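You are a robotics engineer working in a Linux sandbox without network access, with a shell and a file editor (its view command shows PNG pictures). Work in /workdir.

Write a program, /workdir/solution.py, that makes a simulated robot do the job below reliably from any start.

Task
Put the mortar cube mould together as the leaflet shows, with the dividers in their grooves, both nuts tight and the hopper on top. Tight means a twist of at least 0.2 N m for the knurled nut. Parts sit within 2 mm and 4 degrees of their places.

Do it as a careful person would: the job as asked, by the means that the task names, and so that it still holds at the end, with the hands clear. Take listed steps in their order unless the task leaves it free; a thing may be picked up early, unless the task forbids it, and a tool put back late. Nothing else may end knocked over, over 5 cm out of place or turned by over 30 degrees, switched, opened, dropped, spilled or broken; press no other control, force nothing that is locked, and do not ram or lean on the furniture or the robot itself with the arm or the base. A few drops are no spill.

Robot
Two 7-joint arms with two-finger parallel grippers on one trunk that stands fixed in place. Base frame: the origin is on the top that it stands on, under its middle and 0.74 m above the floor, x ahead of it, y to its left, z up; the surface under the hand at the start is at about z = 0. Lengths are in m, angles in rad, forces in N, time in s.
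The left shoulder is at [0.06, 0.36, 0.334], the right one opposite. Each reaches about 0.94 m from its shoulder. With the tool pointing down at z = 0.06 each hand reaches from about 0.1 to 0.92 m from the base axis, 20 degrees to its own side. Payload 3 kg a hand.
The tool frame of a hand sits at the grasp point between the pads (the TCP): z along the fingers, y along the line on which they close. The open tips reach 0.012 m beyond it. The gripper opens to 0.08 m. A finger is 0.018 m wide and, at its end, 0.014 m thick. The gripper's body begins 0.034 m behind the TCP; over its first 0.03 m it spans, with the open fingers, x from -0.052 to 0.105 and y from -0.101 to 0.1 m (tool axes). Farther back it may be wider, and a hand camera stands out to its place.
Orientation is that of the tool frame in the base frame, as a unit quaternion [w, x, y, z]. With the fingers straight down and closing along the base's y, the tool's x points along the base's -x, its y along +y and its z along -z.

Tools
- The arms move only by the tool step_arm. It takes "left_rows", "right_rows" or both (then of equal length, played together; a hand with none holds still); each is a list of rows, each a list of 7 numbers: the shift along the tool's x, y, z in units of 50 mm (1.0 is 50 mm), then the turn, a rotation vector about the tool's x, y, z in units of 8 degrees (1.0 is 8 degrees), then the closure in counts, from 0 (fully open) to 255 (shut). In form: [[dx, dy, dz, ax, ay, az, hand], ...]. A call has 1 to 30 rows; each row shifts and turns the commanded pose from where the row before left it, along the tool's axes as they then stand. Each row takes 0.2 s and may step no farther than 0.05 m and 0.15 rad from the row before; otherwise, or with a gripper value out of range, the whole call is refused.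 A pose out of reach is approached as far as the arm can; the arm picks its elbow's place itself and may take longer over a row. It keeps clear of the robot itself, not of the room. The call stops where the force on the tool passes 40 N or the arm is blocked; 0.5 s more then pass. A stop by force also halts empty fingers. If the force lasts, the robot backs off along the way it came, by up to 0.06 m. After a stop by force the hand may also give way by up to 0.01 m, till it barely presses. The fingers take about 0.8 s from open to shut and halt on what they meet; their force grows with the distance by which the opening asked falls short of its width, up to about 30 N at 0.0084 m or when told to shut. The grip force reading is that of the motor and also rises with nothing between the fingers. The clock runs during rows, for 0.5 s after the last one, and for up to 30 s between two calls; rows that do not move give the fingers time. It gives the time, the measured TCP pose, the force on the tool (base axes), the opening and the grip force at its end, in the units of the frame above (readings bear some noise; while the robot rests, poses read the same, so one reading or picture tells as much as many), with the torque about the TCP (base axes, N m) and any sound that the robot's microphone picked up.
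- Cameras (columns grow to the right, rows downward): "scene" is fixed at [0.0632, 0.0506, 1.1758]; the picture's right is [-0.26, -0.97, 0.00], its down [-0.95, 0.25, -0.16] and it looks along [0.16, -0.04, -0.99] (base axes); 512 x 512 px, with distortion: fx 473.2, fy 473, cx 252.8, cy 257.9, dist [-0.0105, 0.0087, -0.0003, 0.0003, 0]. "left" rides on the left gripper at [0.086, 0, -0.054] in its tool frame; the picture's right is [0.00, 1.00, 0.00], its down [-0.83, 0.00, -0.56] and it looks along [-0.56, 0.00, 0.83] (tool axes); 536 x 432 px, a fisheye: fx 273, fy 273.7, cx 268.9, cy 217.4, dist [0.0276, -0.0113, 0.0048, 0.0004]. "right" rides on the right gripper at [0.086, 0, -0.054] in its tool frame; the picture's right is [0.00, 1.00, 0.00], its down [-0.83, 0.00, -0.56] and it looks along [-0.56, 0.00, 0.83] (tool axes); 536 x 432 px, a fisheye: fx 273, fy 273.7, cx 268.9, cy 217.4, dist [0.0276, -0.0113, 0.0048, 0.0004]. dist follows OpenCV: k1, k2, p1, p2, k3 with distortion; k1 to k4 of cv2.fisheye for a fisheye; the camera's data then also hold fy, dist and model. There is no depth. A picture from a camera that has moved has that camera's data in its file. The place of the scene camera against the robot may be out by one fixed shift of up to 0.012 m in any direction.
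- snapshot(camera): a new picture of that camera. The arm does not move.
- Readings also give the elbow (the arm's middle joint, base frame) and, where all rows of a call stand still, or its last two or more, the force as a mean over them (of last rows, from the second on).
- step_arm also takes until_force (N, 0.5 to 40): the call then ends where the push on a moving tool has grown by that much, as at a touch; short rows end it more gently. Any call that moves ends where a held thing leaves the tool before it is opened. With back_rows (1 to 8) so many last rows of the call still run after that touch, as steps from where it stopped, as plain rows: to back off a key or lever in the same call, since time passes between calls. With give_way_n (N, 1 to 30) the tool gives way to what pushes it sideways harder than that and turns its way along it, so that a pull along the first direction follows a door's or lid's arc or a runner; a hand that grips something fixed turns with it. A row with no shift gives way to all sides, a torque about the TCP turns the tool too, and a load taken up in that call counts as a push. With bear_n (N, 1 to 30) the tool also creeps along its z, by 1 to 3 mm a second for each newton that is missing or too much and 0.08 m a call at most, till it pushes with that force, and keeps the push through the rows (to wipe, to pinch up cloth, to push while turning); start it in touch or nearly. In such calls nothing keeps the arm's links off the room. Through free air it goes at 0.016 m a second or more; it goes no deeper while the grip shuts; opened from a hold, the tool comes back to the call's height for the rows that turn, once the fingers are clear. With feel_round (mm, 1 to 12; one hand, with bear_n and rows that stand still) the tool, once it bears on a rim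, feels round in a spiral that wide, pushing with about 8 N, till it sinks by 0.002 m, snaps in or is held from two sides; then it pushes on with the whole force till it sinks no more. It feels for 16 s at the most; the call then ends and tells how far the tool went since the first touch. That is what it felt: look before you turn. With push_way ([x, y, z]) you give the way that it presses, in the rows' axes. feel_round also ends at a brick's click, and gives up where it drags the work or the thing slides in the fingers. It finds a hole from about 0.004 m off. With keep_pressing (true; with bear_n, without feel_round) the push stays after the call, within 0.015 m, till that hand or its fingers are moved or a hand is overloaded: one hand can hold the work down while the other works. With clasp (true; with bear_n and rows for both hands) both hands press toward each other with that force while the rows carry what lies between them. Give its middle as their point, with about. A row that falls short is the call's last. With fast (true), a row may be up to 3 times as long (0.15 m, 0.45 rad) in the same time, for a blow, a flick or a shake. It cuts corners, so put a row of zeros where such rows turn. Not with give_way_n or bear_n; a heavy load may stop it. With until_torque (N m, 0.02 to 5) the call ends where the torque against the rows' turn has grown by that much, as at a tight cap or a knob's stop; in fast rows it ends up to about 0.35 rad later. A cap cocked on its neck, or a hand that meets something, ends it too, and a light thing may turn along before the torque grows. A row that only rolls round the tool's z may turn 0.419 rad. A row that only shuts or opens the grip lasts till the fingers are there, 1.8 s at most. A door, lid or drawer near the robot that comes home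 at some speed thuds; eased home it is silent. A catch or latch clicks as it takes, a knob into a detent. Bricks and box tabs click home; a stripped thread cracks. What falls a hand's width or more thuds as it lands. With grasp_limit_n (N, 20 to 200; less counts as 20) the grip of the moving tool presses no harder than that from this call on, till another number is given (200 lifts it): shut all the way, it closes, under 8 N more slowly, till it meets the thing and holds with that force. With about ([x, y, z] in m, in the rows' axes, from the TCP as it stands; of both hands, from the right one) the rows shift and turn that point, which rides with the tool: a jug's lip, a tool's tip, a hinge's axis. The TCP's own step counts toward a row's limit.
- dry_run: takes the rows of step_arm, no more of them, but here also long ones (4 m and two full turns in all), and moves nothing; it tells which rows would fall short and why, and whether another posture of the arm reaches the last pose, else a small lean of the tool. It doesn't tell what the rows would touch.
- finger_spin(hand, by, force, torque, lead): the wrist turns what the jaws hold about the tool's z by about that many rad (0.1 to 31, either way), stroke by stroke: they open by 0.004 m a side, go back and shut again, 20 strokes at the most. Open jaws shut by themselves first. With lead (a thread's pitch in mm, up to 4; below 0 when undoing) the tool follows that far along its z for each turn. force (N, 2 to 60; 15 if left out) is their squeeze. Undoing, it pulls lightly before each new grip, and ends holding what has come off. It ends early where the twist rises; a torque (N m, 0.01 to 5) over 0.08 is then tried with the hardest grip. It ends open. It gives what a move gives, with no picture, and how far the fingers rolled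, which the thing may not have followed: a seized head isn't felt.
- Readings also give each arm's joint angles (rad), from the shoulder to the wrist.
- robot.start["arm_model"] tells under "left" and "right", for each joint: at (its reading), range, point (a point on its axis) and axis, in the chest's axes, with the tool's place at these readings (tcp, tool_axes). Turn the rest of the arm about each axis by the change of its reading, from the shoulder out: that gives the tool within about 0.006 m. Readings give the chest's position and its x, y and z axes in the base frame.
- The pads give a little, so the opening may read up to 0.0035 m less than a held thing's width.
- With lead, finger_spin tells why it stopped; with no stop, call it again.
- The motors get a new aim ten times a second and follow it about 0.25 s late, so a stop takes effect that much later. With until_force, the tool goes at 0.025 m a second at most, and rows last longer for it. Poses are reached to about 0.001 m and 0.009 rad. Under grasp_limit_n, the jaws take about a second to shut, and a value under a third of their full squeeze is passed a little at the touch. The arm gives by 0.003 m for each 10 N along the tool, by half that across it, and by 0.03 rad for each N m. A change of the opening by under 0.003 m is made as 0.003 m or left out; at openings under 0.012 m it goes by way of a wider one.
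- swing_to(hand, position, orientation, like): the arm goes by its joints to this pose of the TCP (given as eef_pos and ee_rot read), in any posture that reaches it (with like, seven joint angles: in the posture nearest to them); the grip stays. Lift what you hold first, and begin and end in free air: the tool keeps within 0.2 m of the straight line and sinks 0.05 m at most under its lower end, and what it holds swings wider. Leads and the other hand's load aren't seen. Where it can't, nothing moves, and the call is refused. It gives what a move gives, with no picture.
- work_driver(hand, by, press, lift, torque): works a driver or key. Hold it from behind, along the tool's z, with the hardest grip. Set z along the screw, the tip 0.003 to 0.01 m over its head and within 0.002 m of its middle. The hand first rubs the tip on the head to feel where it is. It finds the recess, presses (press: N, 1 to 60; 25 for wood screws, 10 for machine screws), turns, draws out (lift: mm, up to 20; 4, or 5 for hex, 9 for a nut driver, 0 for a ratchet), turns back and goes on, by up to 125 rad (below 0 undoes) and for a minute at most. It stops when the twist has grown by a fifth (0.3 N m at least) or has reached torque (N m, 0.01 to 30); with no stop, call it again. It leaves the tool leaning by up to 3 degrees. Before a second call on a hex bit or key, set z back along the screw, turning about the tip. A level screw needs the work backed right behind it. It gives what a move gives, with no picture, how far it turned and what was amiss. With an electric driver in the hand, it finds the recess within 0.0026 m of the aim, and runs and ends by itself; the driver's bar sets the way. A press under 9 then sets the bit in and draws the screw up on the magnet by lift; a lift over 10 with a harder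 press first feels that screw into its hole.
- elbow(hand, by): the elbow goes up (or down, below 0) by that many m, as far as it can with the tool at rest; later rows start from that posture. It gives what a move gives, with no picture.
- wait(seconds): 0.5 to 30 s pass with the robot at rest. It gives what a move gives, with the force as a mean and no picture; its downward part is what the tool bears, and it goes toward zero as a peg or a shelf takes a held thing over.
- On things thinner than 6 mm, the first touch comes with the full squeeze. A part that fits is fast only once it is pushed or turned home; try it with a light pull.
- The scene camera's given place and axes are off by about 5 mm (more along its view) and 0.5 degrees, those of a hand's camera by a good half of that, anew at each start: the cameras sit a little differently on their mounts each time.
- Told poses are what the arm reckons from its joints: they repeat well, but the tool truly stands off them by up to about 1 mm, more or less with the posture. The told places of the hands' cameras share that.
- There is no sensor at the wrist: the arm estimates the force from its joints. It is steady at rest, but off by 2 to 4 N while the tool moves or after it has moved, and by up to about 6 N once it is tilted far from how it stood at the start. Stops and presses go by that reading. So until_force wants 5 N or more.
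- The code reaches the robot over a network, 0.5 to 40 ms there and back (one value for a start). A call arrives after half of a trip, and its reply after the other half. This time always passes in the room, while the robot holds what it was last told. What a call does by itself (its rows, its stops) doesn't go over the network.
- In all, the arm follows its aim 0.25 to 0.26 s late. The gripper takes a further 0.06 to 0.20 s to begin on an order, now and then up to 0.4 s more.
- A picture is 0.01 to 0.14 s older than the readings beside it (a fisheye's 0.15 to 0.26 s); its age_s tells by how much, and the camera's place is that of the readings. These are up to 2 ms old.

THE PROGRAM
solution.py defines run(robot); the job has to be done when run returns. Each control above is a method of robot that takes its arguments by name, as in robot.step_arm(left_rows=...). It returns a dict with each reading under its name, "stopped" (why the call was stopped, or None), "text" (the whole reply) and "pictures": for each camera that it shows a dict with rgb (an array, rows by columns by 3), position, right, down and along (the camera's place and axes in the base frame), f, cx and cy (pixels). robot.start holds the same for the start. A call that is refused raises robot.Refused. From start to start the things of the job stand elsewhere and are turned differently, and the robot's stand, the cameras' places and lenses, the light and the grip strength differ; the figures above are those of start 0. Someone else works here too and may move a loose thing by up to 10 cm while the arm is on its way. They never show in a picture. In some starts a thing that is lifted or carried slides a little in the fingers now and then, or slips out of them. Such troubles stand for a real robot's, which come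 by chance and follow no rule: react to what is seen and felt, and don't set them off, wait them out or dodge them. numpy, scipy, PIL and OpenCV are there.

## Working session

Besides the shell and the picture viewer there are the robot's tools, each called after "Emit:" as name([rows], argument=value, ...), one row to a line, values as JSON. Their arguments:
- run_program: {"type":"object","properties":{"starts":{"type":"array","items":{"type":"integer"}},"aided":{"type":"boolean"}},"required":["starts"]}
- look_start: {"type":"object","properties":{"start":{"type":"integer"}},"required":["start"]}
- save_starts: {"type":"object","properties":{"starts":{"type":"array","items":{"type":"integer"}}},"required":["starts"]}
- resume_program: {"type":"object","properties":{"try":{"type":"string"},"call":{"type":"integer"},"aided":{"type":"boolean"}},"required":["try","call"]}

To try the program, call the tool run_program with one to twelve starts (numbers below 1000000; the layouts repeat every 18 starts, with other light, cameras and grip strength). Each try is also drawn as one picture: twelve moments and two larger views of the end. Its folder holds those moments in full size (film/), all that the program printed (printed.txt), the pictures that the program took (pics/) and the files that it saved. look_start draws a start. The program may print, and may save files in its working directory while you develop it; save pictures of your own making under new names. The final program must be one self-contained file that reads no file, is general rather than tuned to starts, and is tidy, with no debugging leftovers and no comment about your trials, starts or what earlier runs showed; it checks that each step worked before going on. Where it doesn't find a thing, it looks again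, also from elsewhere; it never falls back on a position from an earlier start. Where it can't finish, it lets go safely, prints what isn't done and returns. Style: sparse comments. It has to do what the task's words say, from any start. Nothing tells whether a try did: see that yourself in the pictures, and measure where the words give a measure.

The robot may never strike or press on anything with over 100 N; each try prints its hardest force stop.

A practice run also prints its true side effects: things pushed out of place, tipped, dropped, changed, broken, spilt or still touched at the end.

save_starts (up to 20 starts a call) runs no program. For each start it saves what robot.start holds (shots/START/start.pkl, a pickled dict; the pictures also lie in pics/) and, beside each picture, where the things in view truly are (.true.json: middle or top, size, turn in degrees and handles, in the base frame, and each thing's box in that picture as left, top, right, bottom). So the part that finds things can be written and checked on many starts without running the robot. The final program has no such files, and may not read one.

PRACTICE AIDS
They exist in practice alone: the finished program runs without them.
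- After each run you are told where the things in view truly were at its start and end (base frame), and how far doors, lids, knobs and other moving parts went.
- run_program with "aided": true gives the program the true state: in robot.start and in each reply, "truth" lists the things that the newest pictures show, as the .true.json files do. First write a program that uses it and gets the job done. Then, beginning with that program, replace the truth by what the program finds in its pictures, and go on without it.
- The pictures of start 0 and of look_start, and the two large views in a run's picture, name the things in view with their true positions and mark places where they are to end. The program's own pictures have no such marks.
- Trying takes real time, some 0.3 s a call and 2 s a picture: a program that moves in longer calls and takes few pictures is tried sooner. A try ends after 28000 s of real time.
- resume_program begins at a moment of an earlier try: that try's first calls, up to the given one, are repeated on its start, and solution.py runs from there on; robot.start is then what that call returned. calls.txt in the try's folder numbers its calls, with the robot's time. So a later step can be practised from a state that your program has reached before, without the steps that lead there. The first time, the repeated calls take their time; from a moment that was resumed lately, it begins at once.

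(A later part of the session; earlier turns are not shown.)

```bash
cd /workdir && cat src/a_geom.py src/b_shapes.py
```

```text
"""Assembles the six-gang mortar cube mould with two arms and their hand cameras."""
import itertools

import cv2
import numpy as np
from scipy.optimize import least_squares
from scipy.spatial import cKDTree
from scipy.spatial.transform import Rotation

MM = 1e-3
DEG = np.pi / 180
HANDS = ("left", "right")


# ---------------------------------------------------------------- frames

def rot(v):
    return cv2.Rodrigues(np.array(v, float))[0]


def rotvec(R):
    return Rotation.from_matrix(R[:3, :3]).as_rotvec()


def frame(p=(0, 0, 0), R=None):
    T = np.eye(4)
    T[:3, 3] = p
    if R is not None:
        T[:3, :3] = R
    return T


def flat(x, y, z=0.0, yaw=0.0):
    return frame((x, y, z), rot((0, 0, yaw)))


def inv(T):
    return frame(-T[:3, :3].T @ T[:3, 3], T[:3, :3].T)


def apply(T, P):
    return np.asarray(P, float) @ T[:3, :3].T + T[:3, 3]


def nudge(v):
    return frame(v[:3], rot(v[3:]))


def shifted(T, d):
    return frame(d) @ T


def raised(T, dz):
    return frame((0, 0, dz)) @ T


def yaw_of(T):
    return np.arctan2(T[1, 0], T[0, 0])


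def tilt_of(T):
    return np.arccos(np.clip(T[2, 2], -1, 1))


def levelled(T, z):
    return flat(*T[:2, 3], z, yaw_of(T))


def wrap(a, period=2 * np.pi):
    return (a + period / 2) % period - period / 2


def apart(A, B):
    return np.linalg.norm(A[:3, 3] - B[:3, 3]), np.linalg.norm(rotvec(A[:3, :3].T @ B[:3, :3]))


def between(A, B, s):
    turn = rotvec(A[:3, :3].T @ B[:3, :3])
    return frame(A[:3, 3] + s * (B[:3, 3] - A[:3, 3]), A[:3, :3] @ rot(s * turn))


def unit(v):
    return v / (np.linalg.norm(v, axis=-1, keepdims=True) + 1e-12)


HALF_TURN = flat(0, 0, 0, np.pi)
DOWN = frame(R=np.diag([-1.0, 1.0, -1.0]))


def pitched(a):
    return frame(R=rot((0, a, 0)))


class Shape:
    """Boxes (for sight lines and clearance) and edges (for fitting) of a rigid thing, given in mm."""

    def __init__(self, spacing=2.0):
        self.spacing = spacing
        self.boxes = np.zeros((0, 2, 3))
        self.points = np.zeros((0, 3))
        self.tangents = np.zeros((0, 3))
        self.edge_ids = np.zeros(0, int)
        self.radii = np.zeros(0)
        self.hull = None

    def bounds(self):
        return self.extent() if self.hull is None else self.hull

    def extent(self):
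        return np.array([[self.boxes[:, 0].min(0), self.boxes[:, 1].max(0)]])

    def join(self, other, T):
        """Takes in another shape whose frame T lies square to this one's."""
        self.boxes = np.concatenate([self.boxes, np.sort(apply(T, other.boxes), axis=1)])
        self.points = np.vstack([self.points, apply(T, other.points)])
        self.tangents = np.vstack([self.tangents, other.tangents @ T[:3, :3].T])
        self.edge_ids = np.r_[self.edge_ids, other.edge_ids + self.edge_ids.max(initial=-1) + 1]
        self.radii = np.r_[self.radii, other.radii]

    def box(self, x, y, z):
        corners = np.sort(np.array([x, y, z], float).T, axis=0) * MM
        self.boxes = np.concatenate([self.boxes, corners[None]])

    def _add(self, points, tangents, radius=0.0):
        n = len(points)
        self.points = np.vstack([self.points, points * MM])
        self.tangents = np.vstack([self.tangents, unit(np.broadcast_to(tangents, (n, 3)))])
        self.edge_ids = np.r_[self.edge_ids, np.full(n, self.edge_ids.max(initial=-1) + 1)]
        self.radii = np.r_[self.radii, np.full(n, radius * MM)]

    def line(self, a, b, radius=0.0):
        a, b = np.array(a, float), np.array(b, float)
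        n = max(1, int(np.linalg.norm(b - a) / self.spacing - 0.37))
        self._add(a + np.outer((np.arange(n) + 1) / (n + 1), b - a), b - a, radius)

    def loop(self, outline, z):
        for a, b in zip(outline, outline[1:] + outline[:1]):
            self.line((*a, z), (*b, z))

    def prism(self, outline, z0, z1):
        self.loop(outline, z0)
        self.loop(outline, z1)
        for p in outline:
            self.line((*p, z0), (*p, z1))

    def ring(self, x, y, z, r):
        n = max(14, int(2 * np.pi * r / self.spacing))
        a = np.arange(n) * 2 * np.pi / n
        self._add(np.c_[x + r * np.cos(a), y + r * np.sin(a), np.full(n, z)],
                  np.c_[-np.sin(a), np.cos(a), np.zeros(n)])

    def rod(self, x, y, z0, z1, r):
        for side in (r, -r):
            self.line((x, y, z0), (x, y, z1), side)

    def outline_from(self, eye):
        """Edge points, with those of round rods moved to the outline seen from eye."""
        sight = self.points - eye
        return self.points + self.radii[:, None] * unit(np.cross(self.tangents, sight))


def rectangle(a, b):
    return [(a, b), (-a, b), (-a, -b), (a, -b)]


def hidden_by(boxes, T, eye, P, shrink=0.25 * MM):
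    """Which points lie behind one of the boxes, whose frame is T."""
    back = inv(T)
    e = apply(back, eye)
    d = (apply(back, P) - e).T
    d = (1 / np.where(np.abs(d) < 1e-9, 1e-9, d)).astype(np.float32)
    low, high = (boxes[:, 0] + shrink - e).astype(np.float32), (boxes[:, 1] - shrink - e).astype(np.float32)
    near, far = 0, 1
    for k in range(3):
        t0, t1 = low[:, k, None] * d[k], high[:, k, None] * d[k]
        near, far = np.maximum(near, np.minimum(t0, t1)), np.minimum(far, np.maximum(t0, t1))
    return (near < far).any(0)


# ---------------------------------------------------------------- the kit and the hand, in mm

PLATE = 15
STUD_X, STUD_TOP, DOWEL_Y, DOWEL_TOP = 98, 76, 54, 28
WALL_HEIGHT = 40
GROOVES = (-72, -24, 24, 72)
RACK_SLOTS = (-57, -19, 19, 57)
RACK_FLOOR = 6
SHEET = (420, 297)
SHEET_LEAN = 54 * DEG


def base_shape():
    s = Shape()
    s.box((-118.9, 118.9), (-74.2, 74.2), (0, PLATE))
    s.loop(rectangle(118.9, 74.2), PLATE)
    s.loop(rectangle(119.6, 74.8), 0.3)
    for x in (STUD_X, -STUD_X):
        s.rod(x, 0, PLATE + 1, STUD_TOP - 1, 2.85)
        s.box((x - 2.1, x + 2.1), (-2.1, 2.1), (PLATE, STUD_TOP))
        for y in (DOWEL_Y, -DOWEL_Y):
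            s.rod(x, y, PLATE, DOWEL_TOP - 3, 2.9)
            s.ring(x, y, DOWEL_TOP, 1.7)
            s.box((x - 2, x + 2), (y - 2, y + 2), (PLATE, DOWEL_TOP - 2))
    s.hull = s.boxes + np.array([[-1, -1, 0], [1, 1, 0]]) * MM
    return s


def wall_shape(two_sided):
    s = Shape()
    face = [(-109, 7)] + [p for g in GROOVES for p in ((g - 4.45, 7), (g - 4.45, 4), (g + 4.45, 4), (g + 4.45, 7))]
    face.append((109, 7))
    s.prism(face + ([(-x, -y) for x, y in face] if two_sided else [(109, -7), (-109, -7)]), 0, WALL_HEIGHT)
    s.box((-109, 109), (-4 if two_sided else -7, 4), (0, WALL_HEIGHT))
    for a, b in zip([-109] + [g + 4.45 for g in GROOVES], [g - 4.45 for g in GROOVES] + [109]):
        s.box((a, b), (-7, 7), (0, WALL_HEIGHT))
    for x in (STUD_X, -STUD_X):
        s.ring(x, 0, WALL_HEIGHT, 3.25)
    return s


def divider_shape():
    s = Shape(1.5)
    s.box((-22.3, 22.3), (-3.85, 3.85), (0, 40))
    s.prism(rectangle(22.3, 3.85), 0, 40)
    return s


def rack_shape():
    s = Shape()
    s.box((-29.8, 29.8), (-77.9, 77.9), (0, RACK_FLOOR))
    s.loop(rectangle(29.8, 77.9), 0)
    for a, b in zip([-77.9] + [y + 4.5 for y in RACK_SLOTS], [y - 4.5 for y in RACK_SLOTS] + [77.9]):
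        s.box((-29.8, 29.8), (a, b), (0, 18))
        s.loop([(29.8, a), (29.8, b), (-29.8, b), (-29.8, a)], 18)
    return s


def clamp_shape():
    s = Shape()
    s.box((-68.3, 68.3), (-10, 10), (8, 18))
    s.loop(rectangle(68.3, 10), 18)
    s.ring(0, 0, 18, 3.25)
    for p in rectangle(68.3, 10):
        s.line((*p, 0), (*p, 18))
    for e in (1, -1):
        s.box((e * 62.3, e * 68.3), (-10, 10), (0, 18))
        s.line((-62.3, e * 10, 8), (62.3, e * 10, 8))
        s.loop([(e * 62.3, 10), (e * 68.3, 10), (e * 68.3, -10), (e * 62.3, -10)], 0)
    s.hull = s.boxes
    return s


def nut_shape():
    s, r = Shape(1.5), 13.2
    s.ring(0, 0, 17, r - 0.3)
    s.ring(0, 0, 0.3, r - 0.3)
    s.ring(0, 0, 17, 3)
    s.rod(0, 0, 1, 16, r)
    for a in np.arange(15, 90, 15) * DEG:
        x, y = (r - 0.3) * np.cos(a), (r - 0.3) * np.sin(a)
        s.box((-x, x), (-y, y), (0.3, 17))
    return s


def hopper_shape():
    s = Shape()
    s.prism(rectangle(71, 50), 10, 39)
    s.prism(rectangle(68.1, 47), 7, 39)
    s.loop(rectangle(83, 64.7), 10)
    for e in (1, -1):
        s.box((e * 68.1, e * 71), (-50, 50), (7, 39))
        s.box((-71, 71), (e * 47, e * 50), (7, 39))
        s.box((e * 68.1, e * 83), (-64.7, 64.7), (7, 10))
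        s.box((-83, 83), (e * 47, e * 64.7), (7, 10))
        s.box((-83, 83), (e * 62.5, e * 64.7), (0, 10))
        s.line((-83, e * 65.3, 0), (83, e * 65.3, 0))
        s.line((e * 83, -62, 7), (e * 83, 62, 7))
    s.hull = s.boxes
    return s


def leaflet_shape():
    """The sheet on its stand: x runs from its foot to the back; the stand is taken as stairs."""
    s = Shape(4.0)
    w, back, top = SHEET[0] / 2, SHEET[1] * np.cos(SHEET_LEAN), SHEET[1] * np.sin(SHEET_LEAN)
    corners = [(0, -w, 3), (0, w, 3), (back, w, top + 3), (back, -w, top + 3)]
    for a, b in zip(corners, corners[1:] + corners[:1]):
        s.line(a, b)
    for k in np.arange(1, 12) / 12:
        s.box((k * back + 4, back), (-w + 2, w - 2), (0, k * top))
    return s


SHAPES = {"base": base_shape(), "middle wall": wall_shape(True), "side wall": wall_shape(False),
          "divider": divider_shape(), "rack": rack_shape(), "clamp bar": clamp_shape(), "nut": nut_shape(),
          "hopper": hopper_shape(), "leaflet": leaflet_shape()}


def boxes_of(*rows):
    s = Shape()
    for row in rows:
        s.box(*row)
    return s.boxes


# A finger from its pad outward: half width, from and to along the closing line, from and to along the tool.
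FINGER = [(9, 0, 15, -12, 12), (10, 6, 22, -24, -4), (11, 10, 28, -40, -18), (11, 0, 28, -40, -32)]
PALM = boxes_of(((-32, 29), (-104, 104), (-110, -35)))
HAND = boxes_of(((-33, 33), (-103, 103), (-110, -34)), ((-53, 0), (-22, 22), (-90, -34)),
                ((62, 106), (-22, 22), (-85, -34)), ((30, 70), (-10, 10), (-100, -55)))
MAST = boxes_of(((-52, 52), (-52, 52), (0, 105)), ((-115, 78), (-32, 32), (95, 138)),
                ((-55, 28), (-28, 28), (130, 300)), ((-95, -5), (-28, 28), (300, 500)),
                ((-180, -45), (-35, 35), (500, 1000)))
PEDESTAL = boxes_of(((-150, 45), (-96, 96), (0, 16)), ((-135, 55), (-72, 72), (0, 95)))
LEAFLET_SHEET = boxes_of(((0, SHEET[1] + 4), (-SHEET[0] / 2 - 2, SHEET[0] / 2 + 2), (-60, 3)))
LEAFLET_STAND = boxes_of(((120, 260), (-SHEET[0] / 2, SHEET[0] / 2), (0, 170)))
ROOM_WALL = boxes_of(((0, 500), (-2000, 2000), (-500, 2000)))
```

```bash
cd /workdir && cat src/c_view.py src/c_viewfind.py
```

```text
# ---------------------------------------------------------------- pictures and edge fitting

class Thing:
    """A shape at a pose: in the base frame, or in the tool frame of the hand that holds it."""

    def __init__(self, kind, pose, shape=None):
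        self.kind, self.pose = kind, pose
        self.shape = shape or SHAPES[kind]
        self.hand = None
        self.seat = None

    @property
    def xy(self):
        return self.pose[:2, 3]


def finger_boxes(opening, margin=0.0):
    fingers = Shape()
    for s in (1, -1):
        for x, y0, y1, z0, z1 in FINGER:
            inner = opening / MM / 2 + y0 - (margin if y0 else 0)
            fingers.box((-x - margin, x + margin), (s * inner, s * (opening / MM / 2 + y1 + margin)),
                        (z0, z1 + margin))
    return fingers.boxes


class View:
    """A picture, its camera and what of the robot is in the way."""

    def __init__(self, picture, trim, bench, tool, opening, balls):
        self.rgb = np.asarray(picture["rgb"]).astype(np.float32)
        self.smooth = cv2.GaussianBlur(np.sqrt(self.rgb + 8) * 20, (0, 0), 0.6)
        self.focal = np.array([picture["f"], picture.get("fy", picture["f"])])
        self.centre = np.array([picture["cx"], picture["cy"]])
        self.dist = np.array(picture.get("dist", np.zeros(5)), float)
        self.fisheye = picture.get("model") == "fisheye"
        u, _, vt = np.linalg.svd(np.array([picture["right"], picture["down"], picture["along"]]).T)
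        self.told = frame(picture["position"], u @ vt)
        self.trim, self.bench, self.tool, self.opening = trim, bench, tool, opening
        self.free = self._free_pixels(balls)

    @property
    def pose(self):
        return self.told @ self.trim

    @property
    def eye(self):
        return self.pose[:3, 3]

    def _free_pixels(self, balls):
        h, w = self.rgb.shape[:2]
        free = np.zeros((h, w), np.uint8)
        free[3:-3, 3:-3] = 1
        if self.fisheye:
            v, u = np.mgrid[:h, :w]
            free[np.hypot(u - w / 2, v - h / 2) > 0.535 * w] = 0
        if balls is not None:
            sight = apply(inv(self.pose), balls[:, :3])
            reach = np.linalg.norm(sight, axis=1)
            for uv, z, d, r in zip(self.project(balls[:, :3]), sight[:, 2], reach, balls[:, 3]):
                if z > 0.15 * d and d > r and np.abs(uv).max() < 3000:
                    size = self.focal[0] * np.arcsin(r / d) * (1.12 if self.fisheye else (d / z) ** 2)
                    cv2.circle(free, (int(uv[0]), int(uv[1])), int(size), 0, -1)
        return free

    def project(self, P):
        C = apply(inv(self.pose), P)
        k = self.dist
        if self.fisheye:
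            r = np.hypot(C[..., 0], C[..., 1]) + 1e-12
            a = np.minimum(np.arctan2(r, C[..., 2]), 1.6)
            b = a * a
            xy = C[..., :2] * (a * (1 + b * (k[0] + b * (k[1] + b * (k[2] + b * k[3])))) / r)[..., None]
        else:
            xy = C[..., :2] / np.maximum(C[..., 2:], 1e-3)
            b = np.minimum((xy * xy).sum(-1, keepdims=True), 1.5)
            xy = xy * (1 + b * (k[0] + b * k[1]))
        return xy * self.focal + self.centre

    def shows(self, P, uv=None):
        """Which points fall on the picture with no part of the robot before them."""
        uv = self.project(P) if uv is None else uv
        h, w = self.free.shape
        u, v = np.clip(uv[:, 0], 0, w - 1).astype(int), np.clip(uv[:, 1], 0, h - 1).astype(int)
        ok = self.free[v, u] > 0
        if self.tool is not None and ok.any():
            boxes = np.concatenate([finger_boxes(self.opening, 1.5), PALM])
            ok[ok] = ~hidden_by(boxes, self.tool, self.eye, P[ok], 0)
        return ok

    def sample(self, uv, image=None):
        image = self.smooth if image is None else image
        return cv2.remap(image, uv.astype(np.float32), None, cv2.INTER_CUBIC, borderMode=cv2.BORDER_REPLICATE)

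    def place(self, thing):
        return self.tool @ thing.pose if thing.hand else thing.pose


class Edges:
    """The edges of a thing that a view should show, and the picture's steps across them."""

    STEP = 0.5

    def __init__(self, view, thing, others=(), reach=4.0, crowd=2.5):
        self.view, self.thing = view, thing
        T, shape = view.place(thing), thing.shape
        local = shape.outline_from(apply(inv(T), view.eye))
        P = apply(T, local)
        uv = view.project(P)
        keep = np.flatnonzero(view.shows(P, uv))
        for other in [thing] + [o for o in others if o is not thing]:
            if len(keep) and len(other.shape.boxes) and (view.tool is not None or not other.hand):
                shrink = 0.25 * MM if other is thing else 0.1 * MM
                keep = keep[~hidden_by(other.shape.boxes, view.place(other), view.eye, P[keep], shrink)]
        along = (view.project(P[keep] + shape.tangents[keep] @ T[:3, :3].T * 1e-4) - uv[keep]) * 1e4
        length = np.linalg.norm(along, axis=1) * shape.spacing * MM
        along = unit(along)
        normal = along[:, ::-1] * (1, -1)
        good = length > 0.25
        if len(keep) > 1 and crowd:
            i, j = cKDTree(uv[keep]).query_pairs(crowd + min(np.median(length), 6) / 2, output_type="ndarray").T
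            gap = uv[keep][j] - uv[keep][i]
            ids = shape.edge_ids[keep]
            across = np.abs((gap * normal[i]).sum(1))
            close = (ids[i] != ids[j]) & (np.abs((along[i] * along[j]).sum(1)) > 0.9) & (across < crowd) & (across > 0.7)
            good[i[close]] = good[j[close]] = False
        self.index = keep[good]
        self.local, self.uv, self.normal = local[self.index], uv[self.index], normal[good]
        self.length = np.minimum(length[good], 4.0)
        self.offsets = np.arange(-reach - 1, reach + 1.01, self.STEP)
        self.strength = np.zeros((len(self.index), len(self.offsets)))
        if len(self.index):
            across = self.uv[:, None] + self.offsets[None, :, None] * self.normal[:, None]
            colour = sum(view.sample(across + s * along[good][:, None]) for s in (-1.2, 0, 1.2)) / 3
            slope = np.gradient(colour, self.STEP, axis=1)
            grey = slope.mean(2, keepdims=True)
            self.strength = np.sqrt(grey[..., 0] ** 2 + 3 * ((slope - grey) ** 2).mean(2))

    def __len__(self):
        return len(self.index)

    def jacobian(self):
        """Shift of each point across its edge, per step of the thing (own axes) and of the camera."""
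        view, T = self.view, self.view.place(self.thing)
        P = apply(T, self.local)
        grad = np.stack([((view.project(P + e * 1e-5) - self.uv) * self.normal).sum(1) for e in np.eye(3)], 1) * 1e5
        own, cam = grad @ T[:3, :3], grad @ view.pose[:3, :3]
        return (np.c_[own, np.cross(self.local, own)],
                -np.c_[cam, np.cross(apply(inv(view.pose), P), cam)])

    def peaks(self, count=3):
        s = self.strength
        a, b, c = s[:, :-2], s[:, 1:-1], s[:, 2:]
        height = np.where((b > a) & (b >= c) & (b > EDGE_FLOOR), b, 0)
        best = np.argsort(-height, axis=1)[:, :count]
        at = self.offsets[1:-1] + self.STEP * 0.5 * (a - c) / np.minimum(a - 2 * b + c, -1e-6)
        return np.take_along_axis(at, best, 1), np.take_along_axis(height, best, 1)

    def support(self, tolerance=1.0):
        """Length in pixels of the edges that are found where they should be."""
        if not len(self):
            return 0.0
        at, height = self.peaks()
        return float(self.length[((np.abs(at) < tolerance) & (height > 1.3 * EDGE_FLOOR)).any(1)].sum())


EDGE_FLOOR = 2.0


def support(views, thing, others=(), tolerance=1.0):
    """The share of a thing's edges that the views show in place, and their whole length in pixels."""
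    edges = [Edges(v, thing, others, 2.5) for v in views]
    total = sum(e.length.sum() for e in edges)
    return sum(e.support(tolerance) for e in edges) / max(total, 1.0), total


def search(views, thing, others, steps, reach):
    """Moves a thing by the one of the steps (six numbers each, own axes) that lays it on most edges."""
    score = np.zeros(len(steps))
    for view in views:
        e = Edges(view, thing, others, reach)
        if not len(e):
            continue
        rows = np.arange(len(e))[::max(1, len(e) // 250)]
        s = e.strength[rows]
        s = s / (s + 6)
        s = s - cv2.blur(s, (13, 1))
        s = cv2.blur(s, (3, 1))
        s[:, [0, -1]] = 0
        at = (steps @ e.jacobian()[0][rows].T - e.offsets[0]) / e.STEP
        at = np.clip(np.rint(at), 0, len(e.offsets) - 1).astype(int)
        score += s[np.arange(len(rows)), at] @ e.length[rows] * len(e) / len(rows)
    size = np.linalg.norm(steps / (np.abs(steps).max(0) + 1e-9), axis=1)
    thing.pose = thing.pose @ nudge(steps[np.argmax(score * (1 - 0.03 * size ** 2) - 1e-6 * size)])


def grid(*axes):
    """All steps within (range, pitch) on each of six axes; None keeps an axis still."""
    lines = [np.arange(-round(a[0] / a[1]), round(a[0] / a[1]) + 1) * a[1] if a else [0.0] for a in axes]
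    return np.stack(np.meshgrid(*lines, indexing="ij"), -1).reshape(-1, 6)


def fit(views, free, others=(), trim_sigma=None, widths=(2.5, 1.5, 1.0)):
    """Lays the edges of things on the pictures' edges; free lists (thing, six standard deviations).

    With trim_sigma, the mount of the views' camera is fitted as well. Returns the covariance."""
    sigma = np.concatenate([s for _, s in free] + [np.zeros(6) if trim_sigma is None else trim_sigma])
    prior = 1 / np.maximum(sigma, 1e-9) ** 2
    scene = list(others) + [t for t, _ in free if t not in others]
    moved = np.zeros(len(sigma))
    H = np.diag(prior)
    for width in widths:
        rows = []
        for view, (k, (thing, _)) in itertools.product(views, enumerate(free)):
            e = Edges(view, thing, scene, 1.5 * width + 1)
            if len(e):
                J = np.zeros((len(e), len(sigma)))
                J[:, 6 * k:6 * k + 6], J[:, -6:] = e.jacobian()
                rows.append((J, *e.peaks(), e.length / 6))
        if not rows:
            break
        J, at, height, length = (np.concatenate(part) for part in zip(*rows))
        step = np.zeros(len(sigma))
        for scale in width * np.array([1, 1, 0.8, 0.8, 0.6, 0.6, 0.6]):
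            miss = at - (J @ step)[:, None]
            weight = height / (height + 6) / (1 + (miss / scale) ** 2) ** 2
            pick = np.arange(len(J)), np.argmax(weight, axis=1)
            w = weight[pick] * length
            H = J.T @ (J * w[:, None]) + np.diag(prior)
            step = np.linalg.solve(H, J.T @ (w * at[pick]) - prior * moved)
        moved += step
        for k, (thing, _) in enumerate(free):
            thing.pose = thing.pose @ nudge(step[6 * k:6 * k + 6])
        if trim_sigma is not None:
            views[0].trim[:] = views[0].trim @ nudge(step[-6:])
    return np.linalg.inv(H)


# ---------------------------------------------------------------- finding things by colour and outline

def ramp(x, zero, one):
    return np.clip((x - zero) / (one - zero), 0, 1)


def shade(name, colour):
    """How well colours fit a material; they come as logarithms against the bench's colour."""
    light, red, yellow = colour.mean(-1), colour[..., 0] - colour[..., 1], colour[..., 1] - colour[..., 2]
    blue = ramp(-red - yellow, 0.3, 0.6)
    return {"red": ramp(red - 0.5 * np.maximum(yellow, 0), 0.15, 0.4),
            "blue": blue,
            "brass": ramp(yellow, 0.15, 0.35) * ramp(light, -0.7, 0.1),
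            "wood": ramp(yellow, 0.06, 0.18),
            "steel": ramp(-red - yellow, 0.05, 0.16) * (1 - blue) * ramp(light, -0.9, -0.5),
            "white": ramp(light, 0.15, 0.5) * ramp(yellow + red, 0.15, 0.0) * (1 - blue)}[name]


# Seen from above: material, height, half sizes of the patch and of its hole, width of the band round it (mm).
LOOKS = {"leaflet": ("white", 8, (12, 208), None, 24), "base": ("steel", 15, (119, 74), None, 12),
         "hopper": ("blue", 14, (83, 65), (64, 43), 12), "rack": ("wood", 18, (30, 78), None, 12),
         "middle wall": ("white", 40, (109, 7), None, 10), "side wall": ("white", 40, (109, 7), None, 10),
         "clamp bar": ("red", 18, (68, 10), None, 10), "nut": ("brass", 17, (11, 11), None, 12),
         "divider": ("brass", 46, (22, 4), None, 9)}
CELL = 3 * MM


def behind_sheet(leaflet, eye, P):
    back = inv(leaflet.pose @ pitched(-SHEET_LEAN))
    e, p = apply(back, eye), apply(back, P)
    hit = e + (p - e) * (e[2] / np.maximum(e[2] - p[:, 2], 1e-6))[:, None]
    return (p[:, 2] < 0) & (np.abs(hit[:, 1]) < SHEET[0] * MM / 2) & (hit[:, 0] > 0) & (hit[:, 0] < SHEET[1] * MM)


def overhead(views, xs, ys, z, leaflet=None):
    """The colours on a level grid, each from the views that look most steeply at it; and where they are known."""
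    P = np.stack(np.broadcast_arrays(xs[None], ys[:, None], z), -1).reshape(-1, 3)
    colour, weight = np.zeros((len(P), 3)), np.zeros(len(P))
    for view in views:
        steep = unit(view.eye - P)[:, 2]
        i = np.flatnonzero(steep > 0.55)
        if leaflet:
            i = i[~behind_sheet(leaflet, view.eye, P[i])]
        uv = view.project(P[i])
        ok = view.shows(P[i], uv)
        i, uv = i[ok], np.rint(uv[ok]).astype(int)
        w = steep[i] ** 16 / view.eye[2] ** 2
        colour[i] += w[:, None] * np.log((view.rgb[uv[:, 1], uv[:, 0]] + 4) / (view.bench + 4))
        weight[i] += w
    shape = len(ys), len(xs)
    return (colour / (weight[:, None] + 1e-12)).reshape(*shape, 3), (weight > 0).reshape(shape)


def summit(a, b, c):
    return 0.5 * (a - c) / np.minimum(a - 2 * b + c, -1e-6)


def square(xy, reach):
    return [(v - reach, v + reach) for v in xy]


def patches(views, look, area, leaflet=None, count=12, turns=(0, np.pi / 2)):
    """Places (score, x, y, yaw) within the area where a patch stands out from the band round it."""
    material, height, half, hole, band = look
    size = int((np.hypot(*half) + band) * MM / CELL) + 2
    (x0, x1), (y0, y1) = area
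    xs, ys = np.arange(x0 - size * CELL, x1 + size * CELL, CELL), np.arange(y0 - size * CELL, y1 + size * CELL, CELL)
    colour, known = overhead(views, xs, ys, height * MM, leaflet)
    value, known = (shade(material, colour) * known).astype(np.float32), known.astype(np.float32)
    if look is LOOKS["leaflet"]:
        value = cv2.morphologyEx(value, cv2.MORPH_CLOSE, np.ones((9, 45), np.uint8).T)
    u, v = np.meshgrid(*[np.arange(-size, size + 1) * CELL / MM] * 2)
    best, best_yaw = np.zeros(value.shape), np.zeros(value.shape)
    n = int(turns[1] * max(half) / 7)
    for yaw in turns[0] + np.arange(-n, n + 1) * turns[1] / (n + 0.5):
        a, b = u * np.cos(yaw) + v * np.sin(yaw), v * np.cos(yaw) - u * np.sin(yaw)
        out = np.maximum(np.abs(a) - half[0], np.abs(b) - half[1])
        if hole:
            out = np.maximum(out, -np.maximum(np.abs(a) - hole[0], np.abs(b) - hole[1]))
        inside, around = ramp(out, 1.5, -1.5) * (out > -20), ramp(out, 0, 3) * (out < band)
        if look is LOOKS["leaflet"]:
            around = around * (a < half[0])
        elif half[0] > 4 * half[1]:
            around = around * np.where(np.abs(b) < half[1], 3, 1)
        inside, around = inside / inside.sum(), around / around.sum()
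        score = cv2.filter2D(value, -1, (inside - around).astype(np.float32), borderType=cv2.BORDER_CONSTANT)
        best_yaw[score > best] = yaw
        best = np.maximum(best, score)
    peak = (best >= cv2.dilate(best, np.ones((9, 9)))) & (best > 0.15)
    rows, columns = np.array(np.nonzero(peak[size:-size, size:-size])) + size
    order = np.argsort(-best[rows, columns])[:count]
    return [(best[i, j], xs[j] + CELL * summit(*best[i, j - 1:j + 2]), ys[i] + CELL * summit(*best[i - 1:i + 2, j]),
             best_yaw[i, j]) for i, j in zip(rows[order], columns[order])]


def bench_colour(views):
    x, y = np.meshgrid(np.arange(0.1, 0.45, 0.01), np.arange(-0.45, 0.5, 0.01))
    P = np.c_[x.ravel(), y.ravel(), np.zeros(x.size)]
    seen = [view.project(P)[view.shows(P)].astype(int) for view in views]
    return np.median(np.concatenate([view.rgb[uv[:, 1], uv[:, 0]] for view, uv in zip(views, seen)]), 0)


KIT = {"leaflet": 1, "base": 1, "hopper": 1, "rack": 2, "middle wall": 3, "clamp bar": 2, "nut": 2, "divider": 8}
BENCH = ((-0.14, 0.8), (-0.8, 0.92))
ON_BENCH = np.array([6 * MM, 6 * MM, 0, 0, 0, 4 * DEG])
TRIM = np.array([3 * MM, 3 * MM, 5 * MM] + [0.3 * DEG] * 3)


def steepest(views, thing, count):
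    """The views that show a thing best."""
    def worth(view):
        sight = view.eye - thing.pose[:3, 3]
        corners = apply(thing.pose, thing.shape.points[::len(thing.shape.points) // 20 + 1])
        return view.shows(corners).mean() * unit(sight)[2] ** 3 / np.linalg.norm(sight)
    return [v for w, v in sorted(((worth(v), v) for v in views), key=lambda pair: -pair[0])[:count] if w > 0]


def lay_on(views, thing, others, span=8 * MM, turn=4 * DEG):
    """Finds the exact place of a thing that stands level and is known roughly."""
    if not views:
        return
    size = np.abs(thing.shape.bounds()[..., :2]).max()
    pixel = min(np.linalg.norm(v.eye - thing.pose[:3, 3]) / v.focal[0] for v in views)
    turn = 0 if thing.kind == "nut" else turn
    while span > 1.5 * pixel:
        pitch = max(0.7 * pixel, span / 8)
        steps = grid((span, pitch), (span, pitch), None, None, None, (turn, max(pitch / size, turn / 8)) if turn else None)
        search(views, thing, others, steps, min(40, (span + turn * size) / pixel + 3))
        span, turn = span / 3, turn / 3
    fit(views, [(thing, ON_BENCH * (1, 1, 1, 1, 1, turn > 0))], others)


def rough_trim(views, things, leaflet):
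    """Corrects a camera's mount so that its views agree on where the patches of colour are."""
    rows = []
    for (k, thing), view in itertools.product(enumerate(things), views):
        look = LOOKS[thing.kind]
        outline = apply(thing.pose, [(x * MM, y * MM, 0.02) for x, y in rectangle(*look[2])])
        if unit(view.eye - outline)[:, 2].min() > 0.7 and view.shows(outline).all():
            for score, x, y, _ in patches([view], look, square(thing.xy, 0.015), leaflet, 1, (yaw_of(thing.pose), 0.08)):
                if score > 0.5:
                    rows.append((k, view.told, unit(apply(inv(view.pose), (x, y, look[1] * MM))), look[1] * MM))
    if len(rows) < 8:
        return
    index, told, sight, height = (np.array(column) for column in zip(*rows))

    def misses(v):
        cameras = told @ nudge(v * TRIM)
        way = np.einsum("nij,nj->ni", cameras[:, :3, :3], sight)
        xy = cameras[:, :2, 3] + way[:, :2] * ((height - cameras[:, 2, 3]) / way[:, 2])[:, None]
        same = index[:, None] == index
        return np.r_[(xy - same @ xy / same.sum(1)[:, None]).ravel() / (1.5 * MM), v]

    views[0].trim[:] = nudge(least_squares(misses, np.zeros(6), loss="soft_l1").x * TRIM)


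def tell_wall(views, wall):
    """How plainly the +y and the -y face of a wall show grooves."""
    depth = np.zeros(2)
    for (side, y), view in itertools.product(enumerate((5.3, -5.3)), views):
        for sign, places in ((1, GROOVES), (-1, (-86, -48, 0, 48, 86))):
            P = apply(view.place(wall), np.array([(x, v, WALL_HEIGHT) for x in places for v in (y, 0)]) * MM)
            grey = view.sample(view.project(P)[None])[0].mean(1)
            seen = view.shows(P).reshape(-1, 2).all(1)
            if seen.any():
                depth[side] += sign * np.mean((grey[1::2] - grey[::2])[seen]) / len(views)
    return depth


def label_contrast(views, base, others):
    """How much the middle of the base's -y face outshines its flanks, as a weighted sum over the views."""
    x = np.arange(-70, 71, 2.0)
    P = apply(base, np.array([(u, -75, z) for z in (6, 8, 10) for u in x]) * MM)
    middle, flanks = np.tile(np.abs(x) < 33, 3), np.tile(np.abs(x) > 41, 3)
    total = 0.0
    for view in views:
        sight = view.eye - P.mean(0)
        weight = -unit(sight) @ base[:3, 1] / np.linalg.norm(sight)
        seen = view.shows(P)
        for other in others:
            seen &= ~hidden_by(other.shape.boxes, other.pose, view.eye, P)
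        if weight > 0.8 and seen.mean() > 0.8:
            grey = view.sample(view.project(P)[None])[0].mean(1)
            total += weight ** 2 * (np.log(grey[middle & seen].mean() / grey[flanks & seen].mean()) - 0.05)
    return total


def overlap(a, b):
    if {a.kind, b.kind} == {"divider", "rack"}:
        return False
    other = Obstacles()
    other.add(b.shape.extent() * (1, 1, 10), levelled(b.pose, 0), 0)
    return other.to_boxes(a.shape.extent() * (1, 1, 10), levelled(a.pose, 0)[None])[0] < -3 * MM


def spot(kind, views, area, things, count):
    """Up to count things of a kind that stand in the area, apart from the things known."""
    leaflet = next((t for t in things if t.kind == "leaflet"), None)
    slots = [t.pose @ frame((0, y * MM, RACK_FLOOR * MM)) for t in things if t.kind == "rack" for y in RACK_SLOTS]
    found = []
    for score, x, y, yaw in patches(views, LOOKS[kind], area, leaflet, 3 * count + 6,
                                    (0, 0.7 if kind == "leaflet" else np.pi / 2)):
        thing = Thing(kind, flat(x, y, 0, yaw))
        if kind == "leaflet":
            thing.pose = thing.pose @ frame((-0.012, 0, 0))
        if kind == "divider":
            thing.pose = next((T for T in slots if np.linalg.norm(T[:2, 3] - (x, y)) < 0.014), thing.pose)
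        if score > 0.45 and len(found) < count and not any(overlap(thing, t) for t in things + found if t is not leaflet):
            found.append(thing)
    return found
```

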